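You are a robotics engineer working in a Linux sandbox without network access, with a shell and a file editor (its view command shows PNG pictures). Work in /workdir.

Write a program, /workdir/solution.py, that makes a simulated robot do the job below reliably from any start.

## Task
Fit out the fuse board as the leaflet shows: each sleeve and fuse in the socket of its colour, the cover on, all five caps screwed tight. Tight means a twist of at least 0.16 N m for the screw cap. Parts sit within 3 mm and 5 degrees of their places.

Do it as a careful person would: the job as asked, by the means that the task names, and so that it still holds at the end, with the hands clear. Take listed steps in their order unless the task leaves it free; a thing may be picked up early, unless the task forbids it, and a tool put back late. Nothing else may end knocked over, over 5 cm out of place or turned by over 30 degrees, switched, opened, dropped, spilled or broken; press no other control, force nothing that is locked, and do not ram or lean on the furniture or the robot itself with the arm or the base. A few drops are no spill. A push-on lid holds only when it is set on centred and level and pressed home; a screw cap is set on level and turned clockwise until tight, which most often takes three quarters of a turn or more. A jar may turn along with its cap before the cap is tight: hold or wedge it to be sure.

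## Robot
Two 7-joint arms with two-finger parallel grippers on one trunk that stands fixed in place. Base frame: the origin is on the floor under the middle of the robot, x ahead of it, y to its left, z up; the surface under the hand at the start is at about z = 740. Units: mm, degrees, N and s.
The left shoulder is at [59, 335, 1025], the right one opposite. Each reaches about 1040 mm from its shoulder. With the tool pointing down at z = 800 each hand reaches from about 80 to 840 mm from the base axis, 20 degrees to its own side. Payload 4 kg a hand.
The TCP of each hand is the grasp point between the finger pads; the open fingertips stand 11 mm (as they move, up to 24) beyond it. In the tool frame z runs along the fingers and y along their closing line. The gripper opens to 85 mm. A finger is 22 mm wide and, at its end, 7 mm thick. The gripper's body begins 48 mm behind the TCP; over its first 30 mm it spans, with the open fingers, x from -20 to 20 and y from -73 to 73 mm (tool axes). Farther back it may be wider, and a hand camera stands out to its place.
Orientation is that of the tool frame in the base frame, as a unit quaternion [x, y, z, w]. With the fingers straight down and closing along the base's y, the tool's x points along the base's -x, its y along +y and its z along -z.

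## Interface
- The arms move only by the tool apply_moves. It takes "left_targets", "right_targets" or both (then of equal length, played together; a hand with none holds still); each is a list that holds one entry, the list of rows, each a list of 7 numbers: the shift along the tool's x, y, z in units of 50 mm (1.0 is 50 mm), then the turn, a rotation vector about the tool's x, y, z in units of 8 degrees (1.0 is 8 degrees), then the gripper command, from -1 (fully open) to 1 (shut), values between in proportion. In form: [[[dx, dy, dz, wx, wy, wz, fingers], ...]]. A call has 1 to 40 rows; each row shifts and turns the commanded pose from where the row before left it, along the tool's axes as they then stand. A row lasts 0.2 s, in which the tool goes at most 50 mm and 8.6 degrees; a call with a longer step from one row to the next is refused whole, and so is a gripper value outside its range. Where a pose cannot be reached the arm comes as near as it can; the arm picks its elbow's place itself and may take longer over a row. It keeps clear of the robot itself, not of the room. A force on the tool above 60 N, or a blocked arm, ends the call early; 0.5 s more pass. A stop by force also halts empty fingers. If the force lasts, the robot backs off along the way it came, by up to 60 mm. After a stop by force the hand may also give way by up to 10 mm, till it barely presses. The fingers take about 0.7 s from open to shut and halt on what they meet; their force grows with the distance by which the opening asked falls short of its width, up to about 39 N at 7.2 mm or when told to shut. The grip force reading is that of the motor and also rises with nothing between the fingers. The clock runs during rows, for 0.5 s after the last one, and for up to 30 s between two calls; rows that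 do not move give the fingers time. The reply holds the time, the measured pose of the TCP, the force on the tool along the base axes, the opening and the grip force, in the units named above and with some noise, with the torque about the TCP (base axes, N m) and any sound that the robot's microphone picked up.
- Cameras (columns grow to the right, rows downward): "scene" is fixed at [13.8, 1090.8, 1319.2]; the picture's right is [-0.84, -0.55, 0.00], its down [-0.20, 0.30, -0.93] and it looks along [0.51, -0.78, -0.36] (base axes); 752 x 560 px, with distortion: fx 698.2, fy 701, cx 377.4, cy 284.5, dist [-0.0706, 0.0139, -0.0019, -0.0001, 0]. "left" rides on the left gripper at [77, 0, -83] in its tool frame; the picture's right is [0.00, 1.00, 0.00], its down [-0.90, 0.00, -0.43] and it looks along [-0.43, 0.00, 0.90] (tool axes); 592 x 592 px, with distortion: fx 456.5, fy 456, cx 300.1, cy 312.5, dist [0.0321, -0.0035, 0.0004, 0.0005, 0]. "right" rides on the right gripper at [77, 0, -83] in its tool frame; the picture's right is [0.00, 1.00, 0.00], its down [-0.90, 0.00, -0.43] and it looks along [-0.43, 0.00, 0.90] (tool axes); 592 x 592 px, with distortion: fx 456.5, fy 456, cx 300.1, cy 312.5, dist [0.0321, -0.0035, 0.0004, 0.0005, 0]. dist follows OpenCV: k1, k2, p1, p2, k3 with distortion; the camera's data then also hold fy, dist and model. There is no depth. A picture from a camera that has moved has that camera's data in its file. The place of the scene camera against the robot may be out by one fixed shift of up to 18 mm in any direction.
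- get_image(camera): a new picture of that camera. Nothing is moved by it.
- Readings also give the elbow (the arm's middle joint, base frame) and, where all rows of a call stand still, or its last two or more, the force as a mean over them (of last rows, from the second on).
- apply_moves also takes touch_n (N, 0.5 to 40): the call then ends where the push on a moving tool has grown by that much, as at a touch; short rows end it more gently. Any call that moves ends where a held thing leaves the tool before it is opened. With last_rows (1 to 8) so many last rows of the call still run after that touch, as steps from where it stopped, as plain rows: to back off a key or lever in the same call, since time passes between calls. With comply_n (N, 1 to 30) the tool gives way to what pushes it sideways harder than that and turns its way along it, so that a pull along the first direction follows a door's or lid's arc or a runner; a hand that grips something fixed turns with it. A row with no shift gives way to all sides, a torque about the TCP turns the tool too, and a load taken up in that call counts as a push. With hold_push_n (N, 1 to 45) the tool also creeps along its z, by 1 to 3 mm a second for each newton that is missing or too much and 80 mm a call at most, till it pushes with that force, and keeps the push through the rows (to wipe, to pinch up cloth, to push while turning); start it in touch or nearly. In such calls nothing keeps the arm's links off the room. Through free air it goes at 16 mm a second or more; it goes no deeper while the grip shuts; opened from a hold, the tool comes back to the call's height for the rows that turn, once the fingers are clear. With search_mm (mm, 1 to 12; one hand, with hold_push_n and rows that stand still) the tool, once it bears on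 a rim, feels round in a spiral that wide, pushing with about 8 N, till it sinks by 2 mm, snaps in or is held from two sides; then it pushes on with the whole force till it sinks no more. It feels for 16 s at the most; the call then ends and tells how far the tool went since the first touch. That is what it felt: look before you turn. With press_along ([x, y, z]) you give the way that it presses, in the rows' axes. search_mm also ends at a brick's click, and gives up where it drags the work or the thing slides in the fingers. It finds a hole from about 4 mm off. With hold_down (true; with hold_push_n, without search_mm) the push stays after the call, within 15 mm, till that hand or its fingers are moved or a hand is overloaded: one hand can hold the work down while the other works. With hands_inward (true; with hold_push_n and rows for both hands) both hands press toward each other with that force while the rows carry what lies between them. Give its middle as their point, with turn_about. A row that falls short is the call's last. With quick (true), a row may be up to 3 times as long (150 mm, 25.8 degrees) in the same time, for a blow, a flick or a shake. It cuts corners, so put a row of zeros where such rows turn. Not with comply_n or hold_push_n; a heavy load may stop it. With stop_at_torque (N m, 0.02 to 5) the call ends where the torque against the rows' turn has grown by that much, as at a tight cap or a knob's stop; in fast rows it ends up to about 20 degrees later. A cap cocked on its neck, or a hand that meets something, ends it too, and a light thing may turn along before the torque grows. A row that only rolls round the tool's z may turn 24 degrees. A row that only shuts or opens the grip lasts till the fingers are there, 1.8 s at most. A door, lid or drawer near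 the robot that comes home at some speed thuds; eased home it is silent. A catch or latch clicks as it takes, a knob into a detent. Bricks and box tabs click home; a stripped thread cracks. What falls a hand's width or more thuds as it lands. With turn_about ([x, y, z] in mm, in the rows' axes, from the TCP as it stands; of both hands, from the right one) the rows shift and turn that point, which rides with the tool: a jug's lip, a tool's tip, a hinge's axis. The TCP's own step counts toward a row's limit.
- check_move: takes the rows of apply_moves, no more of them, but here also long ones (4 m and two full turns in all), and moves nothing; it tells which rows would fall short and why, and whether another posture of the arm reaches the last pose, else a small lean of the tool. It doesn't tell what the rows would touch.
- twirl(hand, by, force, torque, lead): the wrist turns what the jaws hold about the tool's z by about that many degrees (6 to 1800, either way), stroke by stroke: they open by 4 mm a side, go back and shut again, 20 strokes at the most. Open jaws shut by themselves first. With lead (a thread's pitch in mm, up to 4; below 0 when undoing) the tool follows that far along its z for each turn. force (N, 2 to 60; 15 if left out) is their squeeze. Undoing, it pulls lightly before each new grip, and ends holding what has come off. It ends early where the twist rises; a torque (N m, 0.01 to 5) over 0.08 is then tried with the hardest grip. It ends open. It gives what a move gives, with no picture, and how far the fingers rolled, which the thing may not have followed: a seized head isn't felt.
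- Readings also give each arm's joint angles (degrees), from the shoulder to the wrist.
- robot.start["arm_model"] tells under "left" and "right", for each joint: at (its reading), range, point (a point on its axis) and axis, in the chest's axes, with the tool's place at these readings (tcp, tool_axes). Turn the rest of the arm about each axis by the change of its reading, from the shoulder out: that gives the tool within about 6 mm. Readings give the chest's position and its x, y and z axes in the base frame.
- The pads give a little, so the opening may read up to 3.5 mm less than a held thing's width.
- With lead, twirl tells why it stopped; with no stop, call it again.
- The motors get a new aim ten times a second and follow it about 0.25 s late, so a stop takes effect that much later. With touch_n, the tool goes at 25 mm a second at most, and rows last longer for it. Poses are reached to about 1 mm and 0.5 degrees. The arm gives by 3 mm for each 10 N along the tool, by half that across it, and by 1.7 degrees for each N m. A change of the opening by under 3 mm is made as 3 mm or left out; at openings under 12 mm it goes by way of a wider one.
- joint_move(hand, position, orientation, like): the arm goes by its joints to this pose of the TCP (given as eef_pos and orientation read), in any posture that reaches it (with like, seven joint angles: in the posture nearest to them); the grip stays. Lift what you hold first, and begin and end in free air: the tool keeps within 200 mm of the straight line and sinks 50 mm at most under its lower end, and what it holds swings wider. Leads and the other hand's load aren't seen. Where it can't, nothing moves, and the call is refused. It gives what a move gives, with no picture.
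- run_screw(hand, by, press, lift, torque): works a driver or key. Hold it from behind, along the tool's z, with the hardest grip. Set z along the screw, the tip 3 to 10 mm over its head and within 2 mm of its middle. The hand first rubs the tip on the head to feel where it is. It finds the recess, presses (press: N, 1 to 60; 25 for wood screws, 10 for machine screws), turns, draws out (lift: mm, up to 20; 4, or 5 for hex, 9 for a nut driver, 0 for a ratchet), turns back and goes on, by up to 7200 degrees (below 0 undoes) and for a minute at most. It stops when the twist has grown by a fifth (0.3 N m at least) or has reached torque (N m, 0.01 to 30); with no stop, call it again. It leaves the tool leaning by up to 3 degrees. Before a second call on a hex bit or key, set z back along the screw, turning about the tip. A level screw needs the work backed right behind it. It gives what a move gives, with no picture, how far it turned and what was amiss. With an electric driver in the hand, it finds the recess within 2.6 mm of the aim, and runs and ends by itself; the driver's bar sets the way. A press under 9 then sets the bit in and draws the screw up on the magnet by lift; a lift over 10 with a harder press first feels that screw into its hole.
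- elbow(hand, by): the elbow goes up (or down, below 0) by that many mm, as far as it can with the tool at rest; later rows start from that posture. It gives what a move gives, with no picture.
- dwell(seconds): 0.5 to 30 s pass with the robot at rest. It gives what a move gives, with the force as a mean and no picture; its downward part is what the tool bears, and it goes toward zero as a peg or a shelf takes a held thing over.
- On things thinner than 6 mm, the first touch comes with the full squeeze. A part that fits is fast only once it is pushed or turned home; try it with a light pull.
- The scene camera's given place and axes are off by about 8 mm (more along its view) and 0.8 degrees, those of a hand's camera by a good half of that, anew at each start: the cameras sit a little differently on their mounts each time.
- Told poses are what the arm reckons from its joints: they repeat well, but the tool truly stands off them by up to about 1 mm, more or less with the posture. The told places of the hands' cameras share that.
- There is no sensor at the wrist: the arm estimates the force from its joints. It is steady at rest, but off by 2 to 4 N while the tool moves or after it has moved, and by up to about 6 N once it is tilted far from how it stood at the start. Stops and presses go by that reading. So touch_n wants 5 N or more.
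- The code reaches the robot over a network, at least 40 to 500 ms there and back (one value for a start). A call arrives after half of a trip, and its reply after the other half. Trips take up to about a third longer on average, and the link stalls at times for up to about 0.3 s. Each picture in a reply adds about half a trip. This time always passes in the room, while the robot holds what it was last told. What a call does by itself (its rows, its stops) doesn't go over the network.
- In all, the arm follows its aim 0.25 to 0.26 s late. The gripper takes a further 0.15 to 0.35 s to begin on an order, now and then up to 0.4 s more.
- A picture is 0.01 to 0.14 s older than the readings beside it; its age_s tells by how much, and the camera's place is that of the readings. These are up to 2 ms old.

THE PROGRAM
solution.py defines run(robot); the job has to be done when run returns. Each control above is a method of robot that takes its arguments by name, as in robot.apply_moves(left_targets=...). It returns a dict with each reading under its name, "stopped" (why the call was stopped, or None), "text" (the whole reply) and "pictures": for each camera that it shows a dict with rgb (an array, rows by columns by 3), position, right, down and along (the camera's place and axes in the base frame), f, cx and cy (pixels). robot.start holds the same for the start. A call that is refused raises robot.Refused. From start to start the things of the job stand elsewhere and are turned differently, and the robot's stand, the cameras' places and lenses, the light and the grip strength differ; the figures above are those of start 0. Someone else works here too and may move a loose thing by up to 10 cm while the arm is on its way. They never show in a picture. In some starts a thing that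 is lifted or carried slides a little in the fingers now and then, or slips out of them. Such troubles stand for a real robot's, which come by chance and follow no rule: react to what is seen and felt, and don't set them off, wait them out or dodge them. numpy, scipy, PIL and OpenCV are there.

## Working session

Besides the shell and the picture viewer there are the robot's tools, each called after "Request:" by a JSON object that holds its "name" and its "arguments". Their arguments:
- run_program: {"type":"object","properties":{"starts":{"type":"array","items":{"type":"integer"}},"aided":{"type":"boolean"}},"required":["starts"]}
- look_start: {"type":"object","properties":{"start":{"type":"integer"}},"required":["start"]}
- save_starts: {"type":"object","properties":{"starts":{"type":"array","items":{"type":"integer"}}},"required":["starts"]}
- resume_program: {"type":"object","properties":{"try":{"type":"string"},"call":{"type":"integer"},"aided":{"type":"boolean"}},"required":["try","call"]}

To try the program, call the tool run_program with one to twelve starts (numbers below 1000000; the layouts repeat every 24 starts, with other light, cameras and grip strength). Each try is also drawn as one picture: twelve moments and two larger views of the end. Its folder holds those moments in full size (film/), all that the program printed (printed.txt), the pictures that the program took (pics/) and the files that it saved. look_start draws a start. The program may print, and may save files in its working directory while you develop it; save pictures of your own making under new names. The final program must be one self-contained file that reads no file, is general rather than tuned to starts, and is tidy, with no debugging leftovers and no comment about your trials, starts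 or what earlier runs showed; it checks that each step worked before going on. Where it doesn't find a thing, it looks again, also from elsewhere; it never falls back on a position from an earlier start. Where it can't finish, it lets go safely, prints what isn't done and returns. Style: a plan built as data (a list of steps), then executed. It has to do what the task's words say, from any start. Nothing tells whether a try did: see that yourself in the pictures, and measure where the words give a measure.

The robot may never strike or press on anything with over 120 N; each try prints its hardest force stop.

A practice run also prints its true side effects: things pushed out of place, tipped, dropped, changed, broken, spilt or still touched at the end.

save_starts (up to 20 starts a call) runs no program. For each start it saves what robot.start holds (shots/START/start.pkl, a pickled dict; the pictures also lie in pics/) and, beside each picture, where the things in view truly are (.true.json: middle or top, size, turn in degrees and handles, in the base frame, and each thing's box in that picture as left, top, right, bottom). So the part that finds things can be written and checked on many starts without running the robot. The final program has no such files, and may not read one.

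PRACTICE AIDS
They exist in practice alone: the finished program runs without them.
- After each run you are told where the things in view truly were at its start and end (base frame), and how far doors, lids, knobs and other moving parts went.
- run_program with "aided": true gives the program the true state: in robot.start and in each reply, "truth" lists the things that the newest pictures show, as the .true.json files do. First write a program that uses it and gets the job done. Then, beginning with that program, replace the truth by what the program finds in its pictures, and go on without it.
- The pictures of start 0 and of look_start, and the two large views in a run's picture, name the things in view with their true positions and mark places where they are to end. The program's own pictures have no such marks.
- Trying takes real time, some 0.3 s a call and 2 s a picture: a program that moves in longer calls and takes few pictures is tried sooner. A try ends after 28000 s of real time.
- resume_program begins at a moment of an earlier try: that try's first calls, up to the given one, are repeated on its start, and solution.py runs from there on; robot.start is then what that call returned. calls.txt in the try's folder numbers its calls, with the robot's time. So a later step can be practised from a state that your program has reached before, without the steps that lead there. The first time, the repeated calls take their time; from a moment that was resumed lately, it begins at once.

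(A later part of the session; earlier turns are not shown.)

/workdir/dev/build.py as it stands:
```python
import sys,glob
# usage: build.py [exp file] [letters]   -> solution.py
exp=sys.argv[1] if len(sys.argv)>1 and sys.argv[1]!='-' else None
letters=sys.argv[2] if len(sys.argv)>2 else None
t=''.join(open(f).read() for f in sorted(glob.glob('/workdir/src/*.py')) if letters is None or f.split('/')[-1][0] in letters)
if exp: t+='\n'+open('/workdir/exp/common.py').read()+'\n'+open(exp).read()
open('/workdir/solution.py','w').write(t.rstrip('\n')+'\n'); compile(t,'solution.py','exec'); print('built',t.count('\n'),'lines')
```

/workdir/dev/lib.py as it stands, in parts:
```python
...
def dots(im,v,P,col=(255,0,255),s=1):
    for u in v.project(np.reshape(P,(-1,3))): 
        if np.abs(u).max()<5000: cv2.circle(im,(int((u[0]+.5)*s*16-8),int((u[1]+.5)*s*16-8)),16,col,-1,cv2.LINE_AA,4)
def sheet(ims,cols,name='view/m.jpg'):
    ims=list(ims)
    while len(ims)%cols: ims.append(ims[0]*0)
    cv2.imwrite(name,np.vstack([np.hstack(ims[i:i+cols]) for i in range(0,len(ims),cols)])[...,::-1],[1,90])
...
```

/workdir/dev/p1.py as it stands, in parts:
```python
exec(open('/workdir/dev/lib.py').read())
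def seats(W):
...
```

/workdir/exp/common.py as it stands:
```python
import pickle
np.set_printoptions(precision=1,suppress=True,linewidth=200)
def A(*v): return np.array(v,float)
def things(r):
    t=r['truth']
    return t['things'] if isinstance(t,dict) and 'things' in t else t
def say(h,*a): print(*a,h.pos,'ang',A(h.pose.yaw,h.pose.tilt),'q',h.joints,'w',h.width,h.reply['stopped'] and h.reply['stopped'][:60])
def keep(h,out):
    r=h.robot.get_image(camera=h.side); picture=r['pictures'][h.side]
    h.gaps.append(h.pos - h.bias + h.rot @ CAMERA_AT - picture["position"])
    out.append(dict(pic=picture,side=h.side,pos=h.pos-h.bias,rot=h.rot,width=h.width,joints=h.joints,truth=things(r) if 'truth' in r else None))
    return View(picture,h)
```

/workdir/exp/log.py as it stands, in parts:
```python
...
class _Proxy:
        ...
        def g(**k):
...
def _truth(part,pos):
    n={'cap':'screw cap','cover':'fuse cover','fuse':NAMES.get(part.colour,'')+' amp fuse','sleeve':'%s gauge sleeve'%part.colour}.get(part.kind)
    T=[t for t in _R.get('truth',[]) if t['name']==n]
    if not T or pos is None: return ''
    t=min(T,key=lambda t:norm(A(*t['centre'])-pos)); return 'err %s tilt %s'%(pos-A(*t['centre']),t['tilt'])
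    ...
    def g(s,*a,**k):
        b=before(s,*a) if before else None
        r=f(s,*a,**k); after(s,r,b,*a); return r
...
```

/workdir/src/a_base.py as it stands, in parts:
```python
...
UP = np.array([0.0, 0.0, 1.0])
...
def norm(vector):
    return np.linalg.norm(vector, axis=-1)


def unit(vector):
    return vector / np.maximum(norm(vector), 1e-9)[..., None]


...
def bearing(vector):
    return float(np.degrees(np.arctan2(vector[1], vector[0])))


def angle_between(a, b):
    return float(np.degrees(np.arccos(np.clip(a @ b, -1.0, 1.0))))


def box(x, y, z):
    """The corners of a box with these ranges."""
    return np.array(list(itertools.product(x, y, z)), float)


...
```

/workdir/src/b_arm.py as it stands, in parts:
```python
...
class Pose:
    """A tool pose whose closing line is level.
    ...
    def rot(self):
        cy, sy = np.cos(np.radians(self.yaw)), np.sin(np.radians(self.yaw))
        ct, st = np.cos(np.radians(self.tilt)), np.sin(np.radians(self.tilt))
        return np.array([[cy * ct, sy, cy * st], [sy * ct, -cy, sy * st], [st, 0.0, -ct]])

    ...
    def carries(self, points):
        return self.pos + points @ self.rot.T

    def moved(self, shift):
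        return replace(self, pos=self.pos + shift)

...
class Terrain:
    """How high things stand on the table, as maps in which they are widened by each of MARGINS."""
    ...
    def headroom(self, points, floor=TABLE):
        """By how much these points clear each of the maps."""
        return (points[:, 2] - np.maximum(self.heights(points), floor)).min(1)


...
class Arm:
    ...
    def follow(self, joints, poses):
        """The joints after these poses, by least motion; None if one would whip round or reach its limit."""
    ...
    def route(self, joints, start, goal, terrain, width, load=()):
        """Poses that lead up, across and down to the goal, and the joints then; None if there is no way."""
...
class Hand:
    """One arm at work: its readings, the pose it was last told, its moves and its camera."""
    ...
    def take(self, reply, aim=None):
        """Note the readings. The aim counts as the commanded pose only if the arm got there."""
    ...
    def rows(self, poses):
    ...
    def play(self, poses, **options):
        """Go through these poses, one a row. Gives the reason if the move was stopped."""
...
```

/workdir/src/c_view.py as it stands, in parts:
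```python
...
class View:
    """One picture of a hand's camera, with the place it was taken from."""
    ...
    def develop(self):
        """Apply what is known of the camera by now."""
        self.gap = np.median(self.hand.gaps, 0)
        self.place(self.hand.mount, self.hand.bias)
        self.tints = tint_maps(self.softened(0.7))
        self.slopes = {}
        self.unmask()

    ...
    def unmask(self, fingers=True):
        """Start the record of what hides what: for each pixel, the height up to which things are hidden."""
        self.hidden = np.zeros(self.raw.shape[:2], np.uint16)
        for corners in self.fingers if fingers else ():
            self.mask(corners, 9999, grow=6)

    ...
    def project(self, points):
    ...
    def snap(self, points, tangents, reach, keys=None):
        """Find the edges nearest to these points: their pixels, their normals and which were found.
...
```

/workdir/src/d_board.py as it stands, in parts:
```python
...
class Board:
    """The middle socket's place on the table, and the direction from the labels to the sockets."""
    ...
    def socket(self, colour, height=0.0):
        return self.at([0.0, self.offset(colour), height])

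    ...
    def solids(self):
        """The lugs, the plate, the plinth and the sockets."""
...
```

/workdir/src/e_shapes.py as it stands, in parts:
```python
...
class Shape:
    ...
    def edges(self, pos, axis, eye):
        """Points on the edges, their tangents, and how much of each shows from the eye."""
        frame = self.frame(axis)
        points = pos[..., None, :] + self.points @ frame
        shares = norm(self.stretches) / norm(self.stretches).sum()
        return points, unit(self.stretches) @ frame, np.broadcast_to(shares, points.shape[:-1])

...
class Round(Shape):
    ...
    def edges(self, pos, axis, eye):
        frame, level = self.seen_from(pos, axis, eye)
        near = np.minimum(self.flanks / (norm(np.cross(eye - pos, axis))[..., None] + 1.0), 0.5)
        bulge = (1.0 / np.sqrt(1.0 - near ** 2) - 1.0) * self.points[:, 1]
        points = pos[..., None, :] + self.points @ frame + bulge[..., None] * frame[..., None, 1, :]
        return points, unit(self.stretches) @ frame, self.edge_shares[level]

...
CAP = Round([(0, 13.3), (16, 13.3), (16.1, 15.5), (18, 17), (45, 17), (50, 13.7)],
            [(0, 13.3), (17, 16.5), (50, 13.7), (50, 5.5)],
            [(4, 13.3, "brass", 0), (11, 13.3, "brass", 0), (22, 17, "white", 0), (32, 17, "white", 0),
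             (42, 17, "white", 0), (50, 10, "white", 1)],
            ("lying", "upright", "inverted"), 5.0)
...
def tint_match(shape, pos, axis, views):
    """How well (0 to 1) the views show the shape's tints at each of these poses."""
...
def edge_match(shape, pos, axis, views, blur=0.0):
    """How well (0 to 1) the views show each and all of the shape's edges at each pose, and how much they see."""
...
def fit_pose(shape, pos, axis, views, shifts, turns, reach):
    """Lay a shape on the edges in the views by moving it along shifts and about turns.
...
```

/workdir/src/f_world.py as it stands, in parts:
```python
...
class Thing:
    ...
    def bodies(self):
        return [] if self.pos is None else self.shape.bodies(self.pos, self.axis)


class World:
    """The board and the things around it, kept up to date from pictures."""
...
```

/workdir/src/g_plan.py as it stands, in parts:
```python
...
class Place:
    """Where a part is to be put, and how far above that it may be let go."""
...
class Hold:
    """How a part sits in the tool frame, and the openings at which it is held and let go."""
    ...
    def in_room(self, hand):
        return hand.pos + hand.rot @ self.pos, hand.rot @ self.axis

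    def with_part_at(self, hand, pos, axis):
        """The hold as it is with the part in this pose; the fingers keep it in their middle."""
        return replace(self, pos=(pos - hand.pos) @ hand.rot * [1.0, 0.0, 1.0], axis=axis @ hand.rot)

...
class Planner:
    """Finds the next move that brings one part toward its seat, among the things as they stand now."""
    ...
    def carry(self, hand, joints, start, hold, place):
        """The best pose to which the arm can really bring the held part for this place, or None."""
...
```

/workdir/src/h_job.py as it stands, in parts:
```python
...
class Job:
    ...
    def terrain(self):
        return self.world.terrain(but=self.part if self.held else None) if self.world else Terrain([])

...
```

View /workdir/runs/020_start7/film.png

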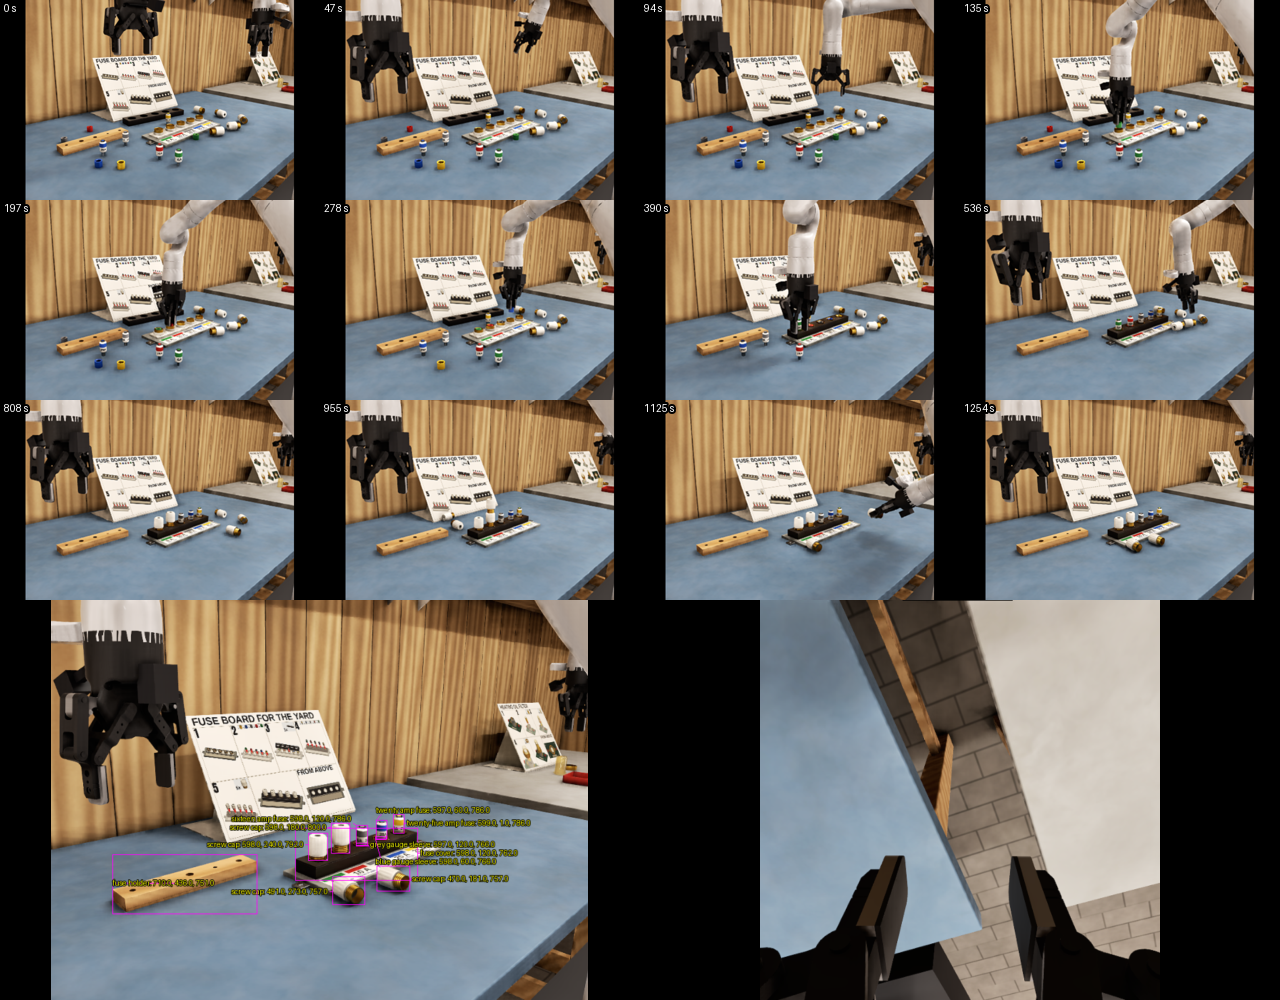

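```bash
cd /workdir; sed -n '316,334p;380,386p;392,397p;405,410p' runs/020_start7/calls.txt | cut -c1-200; cut -c1-230 runs/020_start2/log.txt | awk '/ cap /{f=1} f' | head -40; ls runs/020_start2 | head -20
```

```text
316 707.9 s get_image
317 709.5 s apply_moves
318 710.6 s apply_moves
319 711.8 s apply_moves
320 714.5 s apply_moves
321 721.6 s apply_moves
322 723.4 s apply_moves
323 723.6 s get_image
324 725.1 s apply_moves
325 726.2 s apply_moves
326 727.5 s apply_moves
327 730.5 s apply_moves
328 747.7 s apply_moves
329 749.6 s apply_moves
330 750.9 s apply_moves
331 752.1 s apply_moves
332 753.6 s apply_moves
333 757.0 s apply_moves
334 757.2 s get_image
380 837.7 s apply_moves
381 839.0 s apply_moves
382 841.1 s apply_moves
383 845.4 s apply_moves
384 846.8 s apply_moves
385 848.1 s apply_moves
386 849.5 s apply_moves
392 861.6 s apply_moves
393 863.5 s apply_moves
394 868.6 s apply_moves
395 869.9 s apply_moves
396 871.5 s apply_moves
397 873.0 s apply_moves
405 893.9 s apply_moves
406 896.2 s apply_moves
407 901.5 s apply_moves
408 902.7 s apply_moves
409 903.9 s apply_moves
410 905.4 s apply_moves
 282   584 take  cap r [733.3 -75.8 757. ] yaw -27 tilt 25 open 47 w 34.5 hold [-7.4 -0.   8.9] lag [ 0.2  0.5 -0.1] err [0.3 0.2 0. ] tilt 90
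 284   588   held  d [-0.4  0.   0.5] ang 3.3  was err [ 0.1 -0.1 -0.2] tilt 90
 288   596   lower ok yaw 1 tilt 29 at [432.4   0.  771. ] off [ 0.2 -0.3 -2.3] 
 298   619 take  cap l [432.3   2.9 757. ] yaw 0 tilt -25 open 47 w 33.1 hold [ 0.  -0.  12.6] lag [-0.1  0.2 -0.3] err [ 0.3 -0.1  0. ] tilt 90
 300   624   held  d [ 0.9  0.  -1.4] ang 0.2  was err [ 0.5 -0.5  1.1] tilt 0
 304   631   lower ok yaw 0 tilt 65 at [588.3  39.8 807.9] off [-1.1 -0.5 -0.9] touch
 307   634   height 7.0 err [ 0.9 -0.2  0. ] tilt 0
 307   634 >>> Trying again: the cap does not sit in its place.
 309   638 let_go
 316   654 take  cap l [601.2  39.7 808. ] yaw 0 tilt 12 open 47 w 33.1 hold [-1.9 -0.  20.4] lag [-0.2  0.  -0.4] err [ 3.2 -0.3  7. ] tilt 0
 318   656   held SLID d [-1.6  0.   4. ] ang 0.8  was err [2.8 0.5 7. ] tilt 1
 320   658   held  d [ 0.2  0.  -0.3] ang 0.4  was err [1.7 0.2 2.2] tilt 1
 325   674   STOP apply_moves stopped in row 3 (left hand): it sank and bears again, or is held from two sides; the commanded pose is now the measured one
 325   674   SEARCH ["left joints allow a turn about the tool's z of: [240.0, -180.0]", 'the left tool went since the first touch: [0.3, 0.0, -0.1]', 'stopped in row 3 (left hand): it sank and bears again, or is held from two side
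 325   674   lower FAILED yaw 0 tilt 11 at [597.6  39.8 828.3] off [1.3 0.1 0.3] touch
 327   676   held  d [ 0.2 -0.   0.5] ang 0.8  was err [ 2.3 -0.2  3.6] tilt 1
 331   684   lower ok yaw 0 tilt 10 at [597.7  39.8 828.8] off [ 1.1  0.2 -0. ] touch
 334   687   height 7.4 err [ 0.9 -0.2  0. ] tilt 0
 334   687 >>> Trying again: the cap does not sit in its place.
 334   687 let_go
 341   702 take  cap l [601.   39.9 808.4] yaw 0 tilt 12 open 47 w 33.1 hold [-1.5 -0.  19.8] lag [0.  0.1 0.2] err [ 3.  -0.1  7.4] tilt 0
 343   704   held SLID d [-1.7  0.   4.7] ang 1.1  was err [2.9 0.2 7.5] tilt 1
 345   706   held  d [ 0.   0.  -0.4] ang 0.7  was err [2.  0.5 2.5] tilt 0
 350   731   SEARCH ["left joints allow a turn about the tool's z of: [250.0, -180.0]", 'the left tool went since the first touch: [-0.1, 0.1, -0.2]']
 350   731   lower ok yaw 0 tilt 11 at [597.2  39.8 828.4] off [ 1.2  0.2 -0.1] 
 353   735   height 6.6 err [ 0.9 -0.2  0. ] tilt 0
 353   735 >>> Trying again: the cap does not sit in its place.
 353   735 let_go
 360   750 take  cap l [601.1  39.6 807.6] yaw 0 tilt 12 open 47 w 33.1 hold [-1.6  0.  19.3] lag [-0.  -0.2  0.7] err [ 3.1 -0.4  6.6] tilt 0
 362   752   held  d [-1.6  0.   3.4] ang 1.1  was err [ 3.4 -0.2  6.7] tilt 2
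 367   776   SEARCH ["left joints allow a turn about the tool's z of: [240.0, -190.0]", 'the left tool went since the first touch: [-0.2, 0.2, -0.3]']
 367   776   lower ok yaw 0 tilt 11 at [597.6  39.8 826.9] off [ 0.9  0.3 -0.1] 
 370   780   height 8.0 err [ 0.9 -0.2  0. ] tilt 0
 370   780 >>> Trying again: the cap does not sit in its place.
 370   780 let_go
 377   796 take  cap l [601.2  39.9 809. ] yaw 0 tilt 12 open 47 w 33.1 hold [-1.8  0.  19.8] lag [-0.1 -0.1  0.2] err [ 3.2 -0.1  8. ] tilt 0
 379   797   held SLID d [-2.1  0.   5.2] ang 1.1  was err [ 3.4 -0.1  8. ] tilt 1
 381   800   held  d [ 0.4 -0.  -0.6] ang 0.1  was err [1.9 0.1 2.2] tilt 1
 386   825   SEARCH ["left joints allow a turn about the tool's z of: [250.0, -180.0]", 'the left tool went since the first touch: [0.3, 0.0, -0.2]']
 386   825   lower FAILED yaw 0 tilt 11 at [597.7  39.8 828.7] off [1.2 0.3 0.1] 
calls.txt
film
film.png
held0053.pkl
held0069.pkl
held0086.pkl
held0103.pkl
held0120.pkl
held0137.pkl
held0153.pkl
held0169.pkl
held0186.pkl
held0202.pkl
held0219.pkl
held0236.pkl
held0252.pkl
held0267.pkl
held0284.pkl
held0300.pkl
held0318.pkl
```

```bash
cd /workdir; cat > exp/r1.py <<'E'
def run(robot):
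    d=pickle.load(open('/workdir/runs/020_start7/held0323.pkl','rb'))
    st=pickle.load(open('/workdir/data/7/start.pkl','rb'))
    class R: start=st
    h=Hand(R,'right'); h.robot=robot; h.take(robot.start); h.opening=25.0
    print('has model','arm_model' in robot.start)
    say(h,'start')
    W=World.__new__(World); W.board=Board(*d['board']); W.things=[]
    T=Terrain(W.board.solids()+[box((570,630),(0,260),(740,826))])
    goal=Pose(A(589.3,180.1,880),0.,65.)
    hold=Hold(A(-7,0,15.7),A(1,0,0)@h.rot*-1,34.,41.)
    load=CAP.bodies(hold.pos,hold.axis,A(0,0,-1))
    poses,after=h.arm.route(h.joints,h.pose,goal,T,34,load)
    print(len(poses),after)
    q=h.joints
    for k in range(0,len(poses),3):
        part=poses[k:k+3]; q=h.arm.follow(q,part)
        try: h.play(part)
        except Trouble as t: print(t)
        print(part[-1].pos,A(part[-1].yaw,part[-1].tilt),'pred',q); say(h,'   ')
    print(h.reply['text'][-600:])
E
python dev/build.py exp/r1.py abcdefg
```

```text
built 1281 lines
```

Request:
{"name": "resume_program", "arguments": {"try": "020_start7", "call": 382}}

```text
start 7: the program ran to its end; ended at 850 s after 6 calls; force stops 0; side effects: screwf cap is still touched; picture: runs/021_start7/film.png
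truly, at the start (base frame, mm): fuse cover middle [776.0, 93.0, 752.0], turned 83.0 degrees; green gauge sleeve middle [499.0, 148.0, 749.0], turned -100.0 degrees; six amp fuse middle [410.0, 341.0, 765.0], turned 122.0 degrees; red gauge sleeve middle [824.0, 393.0, 749.0], turned 167.0 degrees; ten amp fuse middle [474.0, 354.0, 765.0], turned 116.0 degrees; grey gauge sleeve middle [781.0, 515.0, 749.0], turned -164.0 degrees; sixteen amp fuse middle [624.0, 368.0, 765.0], turned 62.0 degrees; blue gauge sleeve middle [556.0, 512.0, 749.0], turned -153.0 degrees; twenty amp fuse middle [608.0, 465.0, 765.0], turned 4.0 degrees; yellow gauge sleeve middle [508.0, 470.0, 749.0], turned -161.0 degrees; twenty-five amp fuse middle [680.0, 107.0, 765.0], turned -70.0 degrees; screw cap middle [458.0, -44.0, 757.0], turned 14.0 degrees; screw cap middle [469.0, 58.0, 757.0], turned -165.0 degrees; screw cap middle [476.0, -154.0, 757.0], turned -87.0 degrees; screw cap middle [593.0, -158.0, 757.0], turned 126.0 degrees; screw cap middle [697.0, -130.0, 757.0], turned -46.0 degrees
truly, at the end (base frame, mm): fuse cover middle [599.0, 120.0, 762.0], turned 90.0 degrees; six amp fuse middle [598.0, 241.0, 786.0], turned 66.0 degrees; red gauge sleeve middle [598.0, 180.0, 766.0], turned 173.0 degrees; ten amp fuse middle [598.0, 180.0, 786.0], turned 96.0 degrees; grey gauge sleeve middle [597.0, 120.0, 766.0], turned -166.0 degrees; sixteen amp fuse middle [598.0, 120.0, 786.0], turned 62.0 degrees; blue gauge sleeve middle [598.0, 60.0, 766.0], turned -149.0 degrees; twenty amp fuse middle [597.0, 60.0, 786.0], turned 4.0 degrees; yellow gauge sleeve middle [599.0, 0.0, 766.0], turned -143.0 degrees; twenty-five amp fuse middle [599.0, 1.0, 786.0], turned -70.0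 degrees; screw cap middle [598.0, 240.0, 792.0], turned 134.0 degrees; screw cap middle [598.0, 180.0, 801.0], turned 141.0 degrees; screw cap middle [476.0, -154.0, 757.0], turned -87.0 degrees; screw cap middle [593.0, -158.0, 757.0], turned 126.0 degrees; screw cap middle [600.0, 181.0, 867.0], turned 160.0 degrees; fuse holder middle [710.0, 435.0, 751.0], turned -90.0 degrees
has model True
start [440.8   7.8 768.3] ang [  0.1 -25.1] q [ 48.1  62.2  31.8  68.6 -38.7  82.5 -10.8] w 33.5 None
17 [ 97.1  80.8  75.6  81.6 -27.2  20.9 -57.2]
[440.8   7.8 880.3] [  0.1 -25.1] pred [ 48.4  53.6  33.9  64.3 -35.3  94.  -15. ]
    [441.2   8.5 878.8] ang [  0.1 -25.1] q [ 48.5  53.8  33.9  64.1 -35.3  94.  -15.1] w 33.5 None
[475.1  47.6 880.3] [ 0.1 -4.3] pred [ 60.2  48.4  39.7  72.3 -32.2  73.7 -19.2]
    [475.9  47.3 879.3] ang [ 0.1 -4.3] q [ 60.   48.5  39.1  72.  -31.6  73.7 -19.8] w 33.5 None
[509.3  87.3 880.3] [ 0.1 16.5] pred [ 73.6  48.2  47.   80.  -28.4  52.3 -26.3]
    [509.4  87.5 879.7] ang [ 0.1 16.5] q [ 73.4  48.5  46.9  79.4 -28.3  52.9 -26.7] w 33.5 None
[543.6 127.1 880.3] [ 0.  37.3] pred [ 86.4  55.8  56.8  84.8 -25.7  33.2 -36.8]
    [543.2 126.9 879.9] ang [ 0.  37.3] q [ 86.2  55.6  56.3  84.7 -25.1  33.1 -37.4] w 33.5 None
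[577.9 166.8 880.3] [ 0.  58.1] pred [ 95.5  73.   70.1  83.8 -26.4  21.9 -51.2]
    [577.9 166.  880. ] ang [ 0.  58.1] q [ 95.3  72.7  69.5  83.9 -25.1  21.4 -52. ] w 33.5 None
[589.3 180.1 880. ] [ 0. 65.] pred [ 97.1  80.8  75.6  81.6 -27.2  20.9 -57.2]
    [589.4 179.8 879.4] ang [ 0. 65.] q [ 97.   80.5  75.1  81.6 -25.8  20.7 -58.1] w 33.5 None
left_grip_width: 85.3
left_grip_force: 0.0
left_joint angles: [-20.6, 30.9, 23.5, 78.9, -12.3, 72.4, 24.9]
left_elbow: [262.1, 412.0, 1384.0]
right_eef_pos: [589.4, 179.8, 879.4]
right_orientation: [0.843, 0.002, 0.537, 0.001]
right_force: [1.9, 1.7, -0.9]
right_torque: [-0.47, 0.11, -0.12]
right_grip_width: 33.5
right_grip_force: 42.9
right_joint angles: [97.0, 80.5, 75.1, 81.6, -25.8, 20.7, -58.1]
right_elbow: [20.0, 84.0, 1088.0]
right joints allow a turn about the tool's z of: [140.0, -300.0]
chest position: [0.2, 0.1, 1024.8]
chest axes: [[1.0, 0.0, 0.0], [0.0, 1.0, 0.0], [0.0, 0.0, 1.0]]
```

```bash
cd /workdir; cat > exp/r1.py <<'E'
def run(robot):
    d=pickle.load(open('/workdir/runs/020_start7/held0323.pkl','rb'))
    hands=[Hand(robot,s) for s in ('left','right')]
    h=min(hands,key=lambda h:h.pos[2]); h.opening=25.0
    say(h,'start')
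    class V:
        def plan_view(s,g,t): return np.ones(g.shape[:2])
    W=World(Board(*d['board']),[V()])
    for t,(p,a,f) in zip(W.things,d['things']): t.pos,t.axis,t.fitted=p,a,f
    W.things[d['index']].pos=None
    part=min([c for c in W.caps if c.pos is not None],key=lambda c:norm(c.pos-h.pos))
    for c in W.caps:
        if c is not part and not c.fitted: c.pos=None
    hold=Hold(A(0,0,0),A(1,0,0),34.,47.).with_part_at(h,part.pos,part.axis); print(hold)
    P=Planner(W,hands,part,-1.5); seat=Place(W.board.socket('red',61.),UP,3.)
    pose=P.carry(h,h.joints,h.pose,hold,seat); load=P.load(hold)
    room=P.terrain.headroom(pose.carries(load[0]),Terrain.LOOSE)[0]
    poses,after=h.arm.route(h.joints,h.pose,pose.moved(UP*(10-room)),P.terrain,h.width,load)
    print(len(poses),after)
    r=robot.check_move(**{h.side+'_targets':[h.rows(poses)]}); print({k:v for k,v in r.items() if k!='text'}, r['text'][:900])
    q=h.joints
    for k in range(0,len(poses),4):
        part=poses[k:k+4]; q=h.arm.follow(q,part)
        try: h.play(part)
        except Trouble as t: print(t,h.reply['text'][-200:])
        print(part[-1].pos,A(part[-1].yaw,part[-1].tilt),'pred',q); say(h,'   ',h.reply[h.side+'_elbow'])
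E
python dev/build.py exp/r1.py abcdefg
```

```text
built 1286 lines
```

Request:
{"name": "resume_program", "arguments": {"try": "020_start7", "call": 406}}

```text
start 7: the program crashed; ended at 896 s after 0 calls; force stops 0; side effects: screwf cap is still touched; picture: runs/022_start7/film.png
truly, at the start (base frame, mm): fuse cover middle [776.0, 93.0, 752.0], turned 83.0 degrees; green gauge sleeve middle [499.0, 148.0, 749.0], turned -100.0 degrees; six amp fuse middle [410.0, 341.0, 765.0], turned 122.0 degrees; red gauge sleeve middle [824.0, 393.0, 749.0], turned 167.0 degrees; ten amp fuse middle [474.0, 354.0, 765.0], turned 116.0 degrees; grey gauge sleeve middle [781.0, 515.0, 749.0], turned -164.0 degrees; sixteen amp fuse middle [624.0, 368.0, 765.0], turned 62.0 degrees; blue gauge sleeve middle [556.0, 512.0, 749.0], turned -153.0 degrees; twenty amp fuse middle [608.0, 465.0, 765.0], turned 4.0 degrees; yellow gauge sleeve middle [508.0, 470.0, 749.0], turned -161.0 degrees; twenty-five amp fuse middle [680.0, 107.0, 765.0], turned -70.0 degrees; screw cap middle [458.0, -44.0, 757.0], turned 14.0 degrees; screw cap middle [469.0, 58.0, 757.0], turned -165.0 degrees; screw cap middle [476.0, -154.0, 757.0], turned -87.0 degrees; screw cap middle [593.0, -158.0, 757.0], turned 126.0 degrees; screw cap middle [697.0, -130.0, 757.0], turned -46.0 degrees
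truly, at the end (base frame, mm): fuse cover middle [599.0, 120.0, 762.0], turned 90.0 degrees; grey gauge sleeve middle [597.0, 120.0, 766.0], turned -166.0 degrees; sixteen amp fuse middle [598.0, 120.0, 786.0], turned 62.0 degrees; blue gauge sleeve middle [598.0, 60.0, 766.0], turned -149.0 degrees; twenty amp fuse middle [597.0, 60.0, 786.0], turned 4.0 degrees; twenty-five amp fuse middle [599.0, 1.0, 786.0], turned -70.0 degrees; screw cap middle [598.0, 240.0, 792.0], turned 134.0 degrees; screw cap middle [598.0, 180.0, 800.0], turned 76.0 degrees; screw cap middle [598.0, 184.0, 851.0], turned -149.0 degrees; screw cap middle [593.0, -158.0, 757.0], turned 87.0 degrees; screw cap middle [695.0, 197.0, 757.0], turned 8.0 degrees; leaflet middle [951.0, 59.0, 873.0], turned -89.0 degrees
start [ 575.9 -155.2  764.2] ang [-9. 50.] q [ 84.7  70.2  48.5  89.4  -9.5   3.  -56.1] w 34.3 None
Hold(pos=array([ 5.5,  0. , 17.7]), axis=array([-0.6, -0. , -0.8]), width=34.0, opening=47.0)
Traceback (most recent call last):
  File "solution.py", line 1277, in run
    room=P.terrain.headroom(pose.carries(load[0]),Terrain.LOOSE)[0]
                            ^^^^^^^^^^^^
AttributeError: 'NoneType' object has no attribute 'carries'
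```

```bash
cd /workdir; cat >> dev/lib.py <<'E'
NAMES={'green':'six','red':'ten','grey':'sixteen','blue':'twenty','yellow':'twenty-five'}
def load_dump(f):
    """view, hand, world, part, record of a held*/seat* dump"""
    d=pickle.load(open(f,'rb')); h=types.SimpleNamespace(**{k:d[k] for k in 'mount bias gains pos rot width side'.split()},gaps=[d['gap']])
    v=View.__new__(View); v.hand=h; v.raw=cv2.imdecode(d['png'],1)
    for a in 'told_pos told_rot focal centre lens fingers size'.split(): setattr(v,a,d[a])
    v.develop()
    class V:
        def plan_view(s,g,t): return np.ones(g.shape[:2])
    W=World(Board(*d['board']),[V()])
    for t,(p,a,ft) in zip(W.things,d['things']): t.pos,t.axis,t.fitted=p,a,ft
    return v,h,W,W.things[d['index']],d
def true_of(d,pos):
    n={'cap':'screw cap','cover':'fuse cover','fuse':NAMES.get(d['colour'],'')+' amp fuse','sleeve':'%s gauge sleeve'%d['colour']}.get(d['kind'])
    T=[t for t in d['truth'] or [] if t['name']==n]
    return min(T,key=lambda t:norm(A(*t['centre'])-pos)) if T else None
def draw_shape(im,v,shape,pos,axis,col,s=1):
    p,_,sh=shape.edges(pos,axis,v.eye); dots(im,v,p[sh>0.12*sh.max()],col,s)
E
cat > dev/h1.py <<'E'
exec(open('/workdir/dev/lib.py').read())
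ims=[]
for f in sys.argv[1:]:
    v,h,W,part,d=load_dump(f); hold=Hold(*d['hold']); pos,axis=hold.in_room(h)
    im=cv2.resize(v.raw,None,fx=2,fy=2,interpolation=cv2.INTER_CUBIC); draw_shape(im,v,part.shape,pos,axis,(255,0,255),2)
    c=(v.project(pos)*2).astype(int); y=min(c[1]-190,im.shape[0]-380); im=im[y:y+380,c[0]-160:c[0]+160].copy()
    cv2.putText(im,f[-20:-4],(3,14),0,.5,(255,0,0),1); ims.append(im); print(f,true_of(d,pos))
sheet(ims,4)
E
export OMP_NUM_THREADS=1 OPENBLAS_NUM_THREADS=1; grep -h -B1 "FALSE" runs/020_start*/log.txt | grep held; python dev/h1.py runs/020_start7/held0198.pkl runs/020_start7/held0214.pkl runs/020_start7/held0230.pkl runs/020_start7/held0316.pkl runs/020_start7/held0053.pkl runs/020_start4/held0240.pkl runs/020_start2/held0284.pkl runs/020_start2/held0318.pkl | cut -c1-250
```

```text
 219   461   held SLID d [12.1  0.  14.2] ang 12.2  was err [ 1.  -0.1  0.5] tilt 1
 252   524   held SLID d [-2.1  0.   3.9] ang 3.4  was err [1.  0.1 0.6] tilt 90
 176   332   held SLID d [-2.4  0.   4.5] ang 1.9  was err [ 0.2 -0.5  0.3] tilt 0
 192   361   held SLID d [13.2  0.  13.7] ang 15.0  was err [-0.  -0.9  0. ] tilt 0
 208   390   held SLID d [12.2  0.  14.3] ang 15.9  was err [-0.   0.   0.1] tilt 0
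 224   420   held SLID d [ 16.5   0.  -12.3] ang 11.8  was err [-0.6 -0.4  0.1] tilt 0
 198   404   held SLID d [-12.7  -0.    6.3] ang 13.9  was err [0.9 0.  0.3] tilt 0
 214   434   held SLID d [-9.  -0.   2.7] ang 17.4  was err [ 0.2 -0.   0.3] tilt 0
 230   464   held SLID d [ 3.7  0.  -4.9] ang 4.2  was err [ 0.1 -0.  -0.4] tilt 0
runs/020_start7/held0198.pkl {'name': 'ten amp fuse', 'centre': [598.0, 180.0, 830.0], 'size': [21.0, 21.0, 50.0], 'yaw': 116.0, 'tilt': 0, 'foot_top_z': [805.0, 855.0]}
runs/020_start7/held0214.pkl {'name': 'sixteen amp fuse', 'centre': [599.0, 120.0, 829.0], 'size': [21.0, 21.0, 50.0], 'yaw': 62.0, 'tilt': 0, 'foot_top_z': [804.0, 854.0]}
runs/020_start7/held0230.pkl {'name': 'twenty amp fuse', 'centre': [599.0, 60.0, 829.0], 'size': [21.0, 21.0, 50.0], 'yaw': 4.0, 'tilt': 0, 'foot_top_z': [804.0, 854.0]}
runs/020_start7/held0316.pkl {'name': 'screw cap', 'centre': [598.0, 180.0, 831.0], 'size': [34.0, 34.0, 50.0], 'yaw': 136.0, 'tilt': 1, 'foot_top_z': [806.0, 857.0]}
runs/020_start7/held0053.pkl {'name': 'green gauge sleeve', 'centre': [597.0, 240.0, 815.0], 'size': [22.0, 21.0, 19.0], 'yaw': -101.0, 'tilt': 1, 'foot_top_z': [806.0, 825.0]}
runs/020_start4/held0240.pkl {'name': 'screw cap', 'centre': [598.0, 141.0, 844.0], 'size': [34.0, 34.0, 50.0], 'yaw': -119.0, 'tilt': 1, 'foot_top_z': [819.0, 870.0]}
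runs/020_start2/held0284.pkl {'name': 'screw cap', 'centre': [430.0, 0.0, 823.0], 'size': [34.0, 34.0, 50.0], 'yaw': 106.0, 'tilt': 90, 'foot_top_z': [806.0, 841.0]}
runs/020_start2/held0318.pkl {'name': 'screw cap', 'centre': [597.0, 40.0, 839.0], 'size': [34.0, 34.0, 50.0], 'yaw': 166.0, 'tilt': 1, 'foot_top_z': [813.0, 864.0]}
```

View /workdir/view/m.jpg

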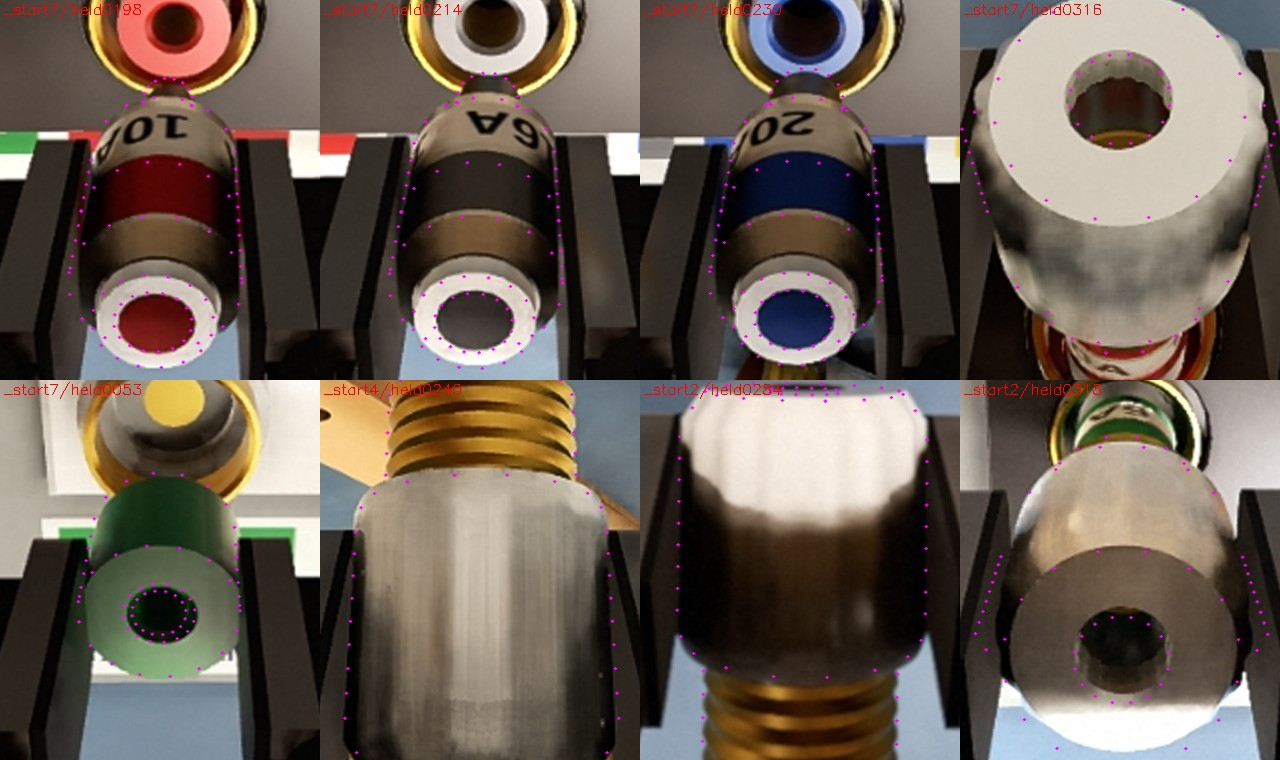

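```bash
cd /workdir; cat > dev/h2.py <<'E'
exec(open('/workdir/dev/lib.py').read())
import collections
R=collections.defaultdict(list)
for f in sorted(glob.glob('runs/020*/held*.pkl')):
    v,h,W,part,d=load_dump(f); hold=Hold(*d['hold']); pos,axis=hold.in_room(h); t=true_of(d,pos)
    if t is None or norm(A(*t['centre'])-pos)>2.0: continue
    sh=part.shape; plane,closing=h.rot[:,[0,2]].T,h.rot[:,1]; row=[]
    for fingers in (False,True):
        v.unmask(fingers)
        p,a=fit_pose(sh,pos,axis,[v],[plane[0],plane[1],closing],[2*closing,.5*UP],6.)
        s,seen=edge_match(sh,p[None],a[None],[v])
        row+=[s[0],seen[0],*((p-pos)@h.rot),angle_between(a,axis)]
    row.append(tint_match(sh,pos[None],axis[None],[v])[0])
    lean=round(bearing([-hold.axis[2],hold.axis[0]])/20)*20
    R[part.kind,lean,round(abs(hold.axis[1]))].append(row)
for k in sorted(R):
    r=np.array(R[k]); print(k,len(r)); print('  mean',r.mean(0)); 
    if len(r)>2: print('  std ',r.std(0),'min',r[:,[0,6,12]].min(0))
E
export OMP_NUM_THREADS=1 OPENBLAS_NUM_THREADS=1; python dev/h2.py
```

```text
('cap', -140, 1) 1
  mean [ 0.47  1.   -0.33 -0.15  0.31  0.5   0.54  0.67 -0.57  1.09  0.49  0.05  0.73]
('cap', -40, 0) 4
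  mean [ 0.57  1.   -0.09  0.03  0.13  1.75  0.52  0.7   0.1   0.04 -0.09  1.55  0.69]
  std  [0.06 0.   0.31 0.1  0.31 0.79 0.07 0.   0.15 0.19 0.63 0.62 0.03] min [0.48 0.4  0.65]
('cap', -20, 1) 1
  mean [ 0.46  1.   -1.    0.4   0.62  0.15  0.35  0.71 -1.71 -0.54  1.37  0.66  0.75]
('cap', 0, 0) 1
  mean [ 0.68  1.    0.82 -0.55 -0.2   0.02  0.69  0.77  0.85 -0.54 -0.22  0.    0.7 ]
('cap', 60, 0) 4
  mean [ 0.64  1.    1.74  0.14 -1.83  0.64  0.66  0.74  2.24  0.1  -2.66  0.6   0.67]
  std  [0.11 0.   0.79 0.47 1.1  0.36 0.06 0.03 0.09 0.48 0.64 0.34 0.22] min [0.5  0.59 0.31]
('cap', 80, 0) 1
  mean [ 0.65  1.    2.26 -0.12 -2.37  0.71  0.63  0.72  2.44 -0.21 -2.61  1.15  0.63]
('cap', 100, 0) 1
  mean [ 0.52  1.   -0.55 -0.4   0.77  2.29  0.51  0.74 -0.66 -0.32  0.91  2.04  0.38]
('cap', 120, 0) 2
  mean [ 0.76  1.   -0.4  -0.04  0.59  3.59  0.72  0.7  -0.6  -0.12  0.84  3.75  0.47]
('cap', 140, 0) 2
  mean [ 0.7   1.   -0.28  0.36  0.29  1.67  0.75  0.71  0.27  0.49 -0.11  1.78  0.8 ]
('cover', -60, 0) 1
  mean [ 0.62  0.46  0.47 -0.2   1.19  0.62  0.59  0.36  0.46 -0.2   1.23  0.74  0.67]
('cover', 80, 0) 2
  mean [ 0.62  0.51 -0.42  0.42  0.83  0.31  0.59  0.39 -0.27  0.5   0.65  0.32  0.66]
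('cover', 120, 0) 1
  mean [ 0.59  0.47 -0.26 -0.12  0.78  0.12  0.56  0.39 -0.35 -0.1   0.83  0.32  0.7 ]
('fuse', -20, 0) 1
  mean [ 0.5   1.   -0.54  0.23  0.32  0.61  0.33  0.59 -0.6   0.09  0.43  0.45  0.22]
('fuse', 0, 0) 4
  mean [ 0.48  1.   -0.38  0.25  0.33  0.58  0.44  0.63  0.53  0.24 -0.35  0.24  0.22]
  std  [0.05 0.   0.44 0.18 0.32 0.13 0.05 0.01 0.22 0.17 0.19 0.14 0.02] min [0.42 0.39 0.2 ]
('fuse', 20, 0) 9
  mean [ 0.57  1.   -0.31  0.11  0.33  0.55  0.6   0.64 -0.13  0.1   0.06  0.56  0.23]
  std  [0.04 0.   0.79 0.25 0.47 0.56 0.06 0.02 0.67 0.26 0.49 0.66 0.21] min [0.46 0.49 0.02]
('fuse', 80, 0) 1
  mean [ 0.57  1.   -0.52  0.22  0.73  0.3   0.59  0.61 -0.36  0.24 -0.3   0.95  0.74]
('fuse', 120, 0) 1
  mean [ 0.4   1.   -2.18  0.23  3.96  3.73  0.35  0.65 -2.19  0.32  3.94  3.67  0.21]
('sleeve', 0, 0) 19
  mean [ 0.61  1.   -0.48  0.12  0.19  1.39  0.63  0.68 -0.56  0.11  0.32  1.31  0.59]
  std  [0.06 0.   0.21 0.21 0.35 0.35 0.05 0.02 0.23 0.19 0.28 0.33 0.21] min [0.52 0.55 0.18]
('sleeve', 20, 0) 2
  mean [ 0.66  1.    1.21  0.43 -1.27  0.24  0.72  0.78  1.12  0.44 -1.14  0.31  0.53]
('sleeve', 40, 0) 1
  mean [ 0.71  1.    0.72  0.09 -0.33  0.37  0.76  0.77  0.66  0.09 -0.18  0.67  0.91]
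```

```bash
cd /workdir; cat > dev/h3.py <<'E'
exec(open('/workdir/dev/lib.py').read())
import collections
R=collections.defaultdict(list)
for f in sorted(glob.glob('runs/0*/held*.pkl')):
    v,h,W,part,d=load_dump(f); hold=Hold(*d['hold']); pos,axis=hold.in_room(h); t=true_of(d,pos)
    if t is None or norm(A(*t['centre'])-pos)>2.0 or part.kind=='cover': continue
    sh=part.shape; v.unmask(False); ray=unit(pos-v.eye); closing=h.rot[:,1]
    p,a=fit_pose(sh,pos,axis,[v],[np.cross(ray,closing),closing],[0.3*closing,.3*UP],6.)
    pts,tan,shr=sh.edges(p,a,v.eye); spots,nrm,found=v.snap(pts,tan,5.); ok=found&(shr>.12*shr.max())
    rel=pts-p; rad=unit(rel-(rel@a)[:,None]*a)
    Jr=((v.project(pts+rad)-v.project(pts))*nrm).sum(1); Jz=((v.project(pts+a)-v.project(pts))*nrm).sum(1); res=((spots-v.project(pts))*nrm).sum(1)
    for i in np.flatnonzero(ok): R[part.kind,int(sh.lines[i].argmax())].append((Jr[i],Jz[i],res[i]))
for k in sorted(R):
    r=np.array(R[k]); s=least_squares(lambda x:np.append(r[:,:2]@x-r[:,2],x*.5),[0,0],loss='cauchy',f_scale=.7); print(k,len(r),'dr dz',s.x,'mad px',np.median(np.abs(s.fun)).round(2))
E
export OMP_NUM_THREADS=1 OPENBLAS_NUM_THREADS=1; python dev/h3.py
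```

```text
('cap', 0) 129 dr dz [-0.    0.06] mad px 0.7
('cap', 1) 112 dr dz [ 0.09 -0.98] mad px 1.01
('cap', 2) 216 dr dz [0.12 0.02] mad px 0.68
('cap', 3) 184 dr dz [ 0.2 -0. ] mad px 0.66
('cap', 4) 47 dr dz [-0.17  0.  ] mad px 0.59
('cap', 5) 47 dr dz [-0.35  0.  ] mad px 0.62
('cap', 6) 139 dr dz [-0.08  0.  ] mad px 0.43
('cap', 7) 141 dr dz [-0.16  0.  ] mad px 0.83
('cap', 8) 15 dr dz [0.42 0.23] mad px 1.03
('cap', 9) 15 dr dz [0.28 0.14] mad px 0.84
('fuse', 0) 100 dr dz [0.07 0.68] mad px 1.01
('fuse', 1) 133 dr dz [-0.25 -0.98] mad px 1.15
('fuse', 2) 127 dr dz [ 0.31 -1.45] mad px 0.77
('fuse', 3) 231 dr dz [ 0.1  -0.36] mad px 0.85
('fuse', 4) 249 dr dz [-0.02 -0.04] mad px 0.36
('fuse', 5) 230 dr dz [-0.    0.04] mad px 0.16
('fuse', 6) 12 dr dz [ 0.09 -0.  ] mad px 0.25
('fuse', 7) 13 dr dz [ 0.04 -0.  ] mad px 0.34
('fuse', 8) 135 dr dz [-0.08 -0.  ] mad px 0.69
('fuse', 9) 138 dr dz [-0.14 -0.  ] mad px 0.68
('sleeve', 0) 165 dr dz [0.11 0.38] mad px 0.27
('sleeve', 2) 345 dr dz [0.08 0.09] mad px 0.39
('sleeve', 3) 346 dr dz [-0.2   0.18] mad px 0.38
('sleeve', 4) 352 dr dz [0.96 0.31] mad px 0.48
('sleeve', 5) 117 dr dz [ 0.08 -0.  ] mad px 1.1
('sleeve', 6) 118 dr dz [-0.09 -0.  ] mad px 1.29
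```

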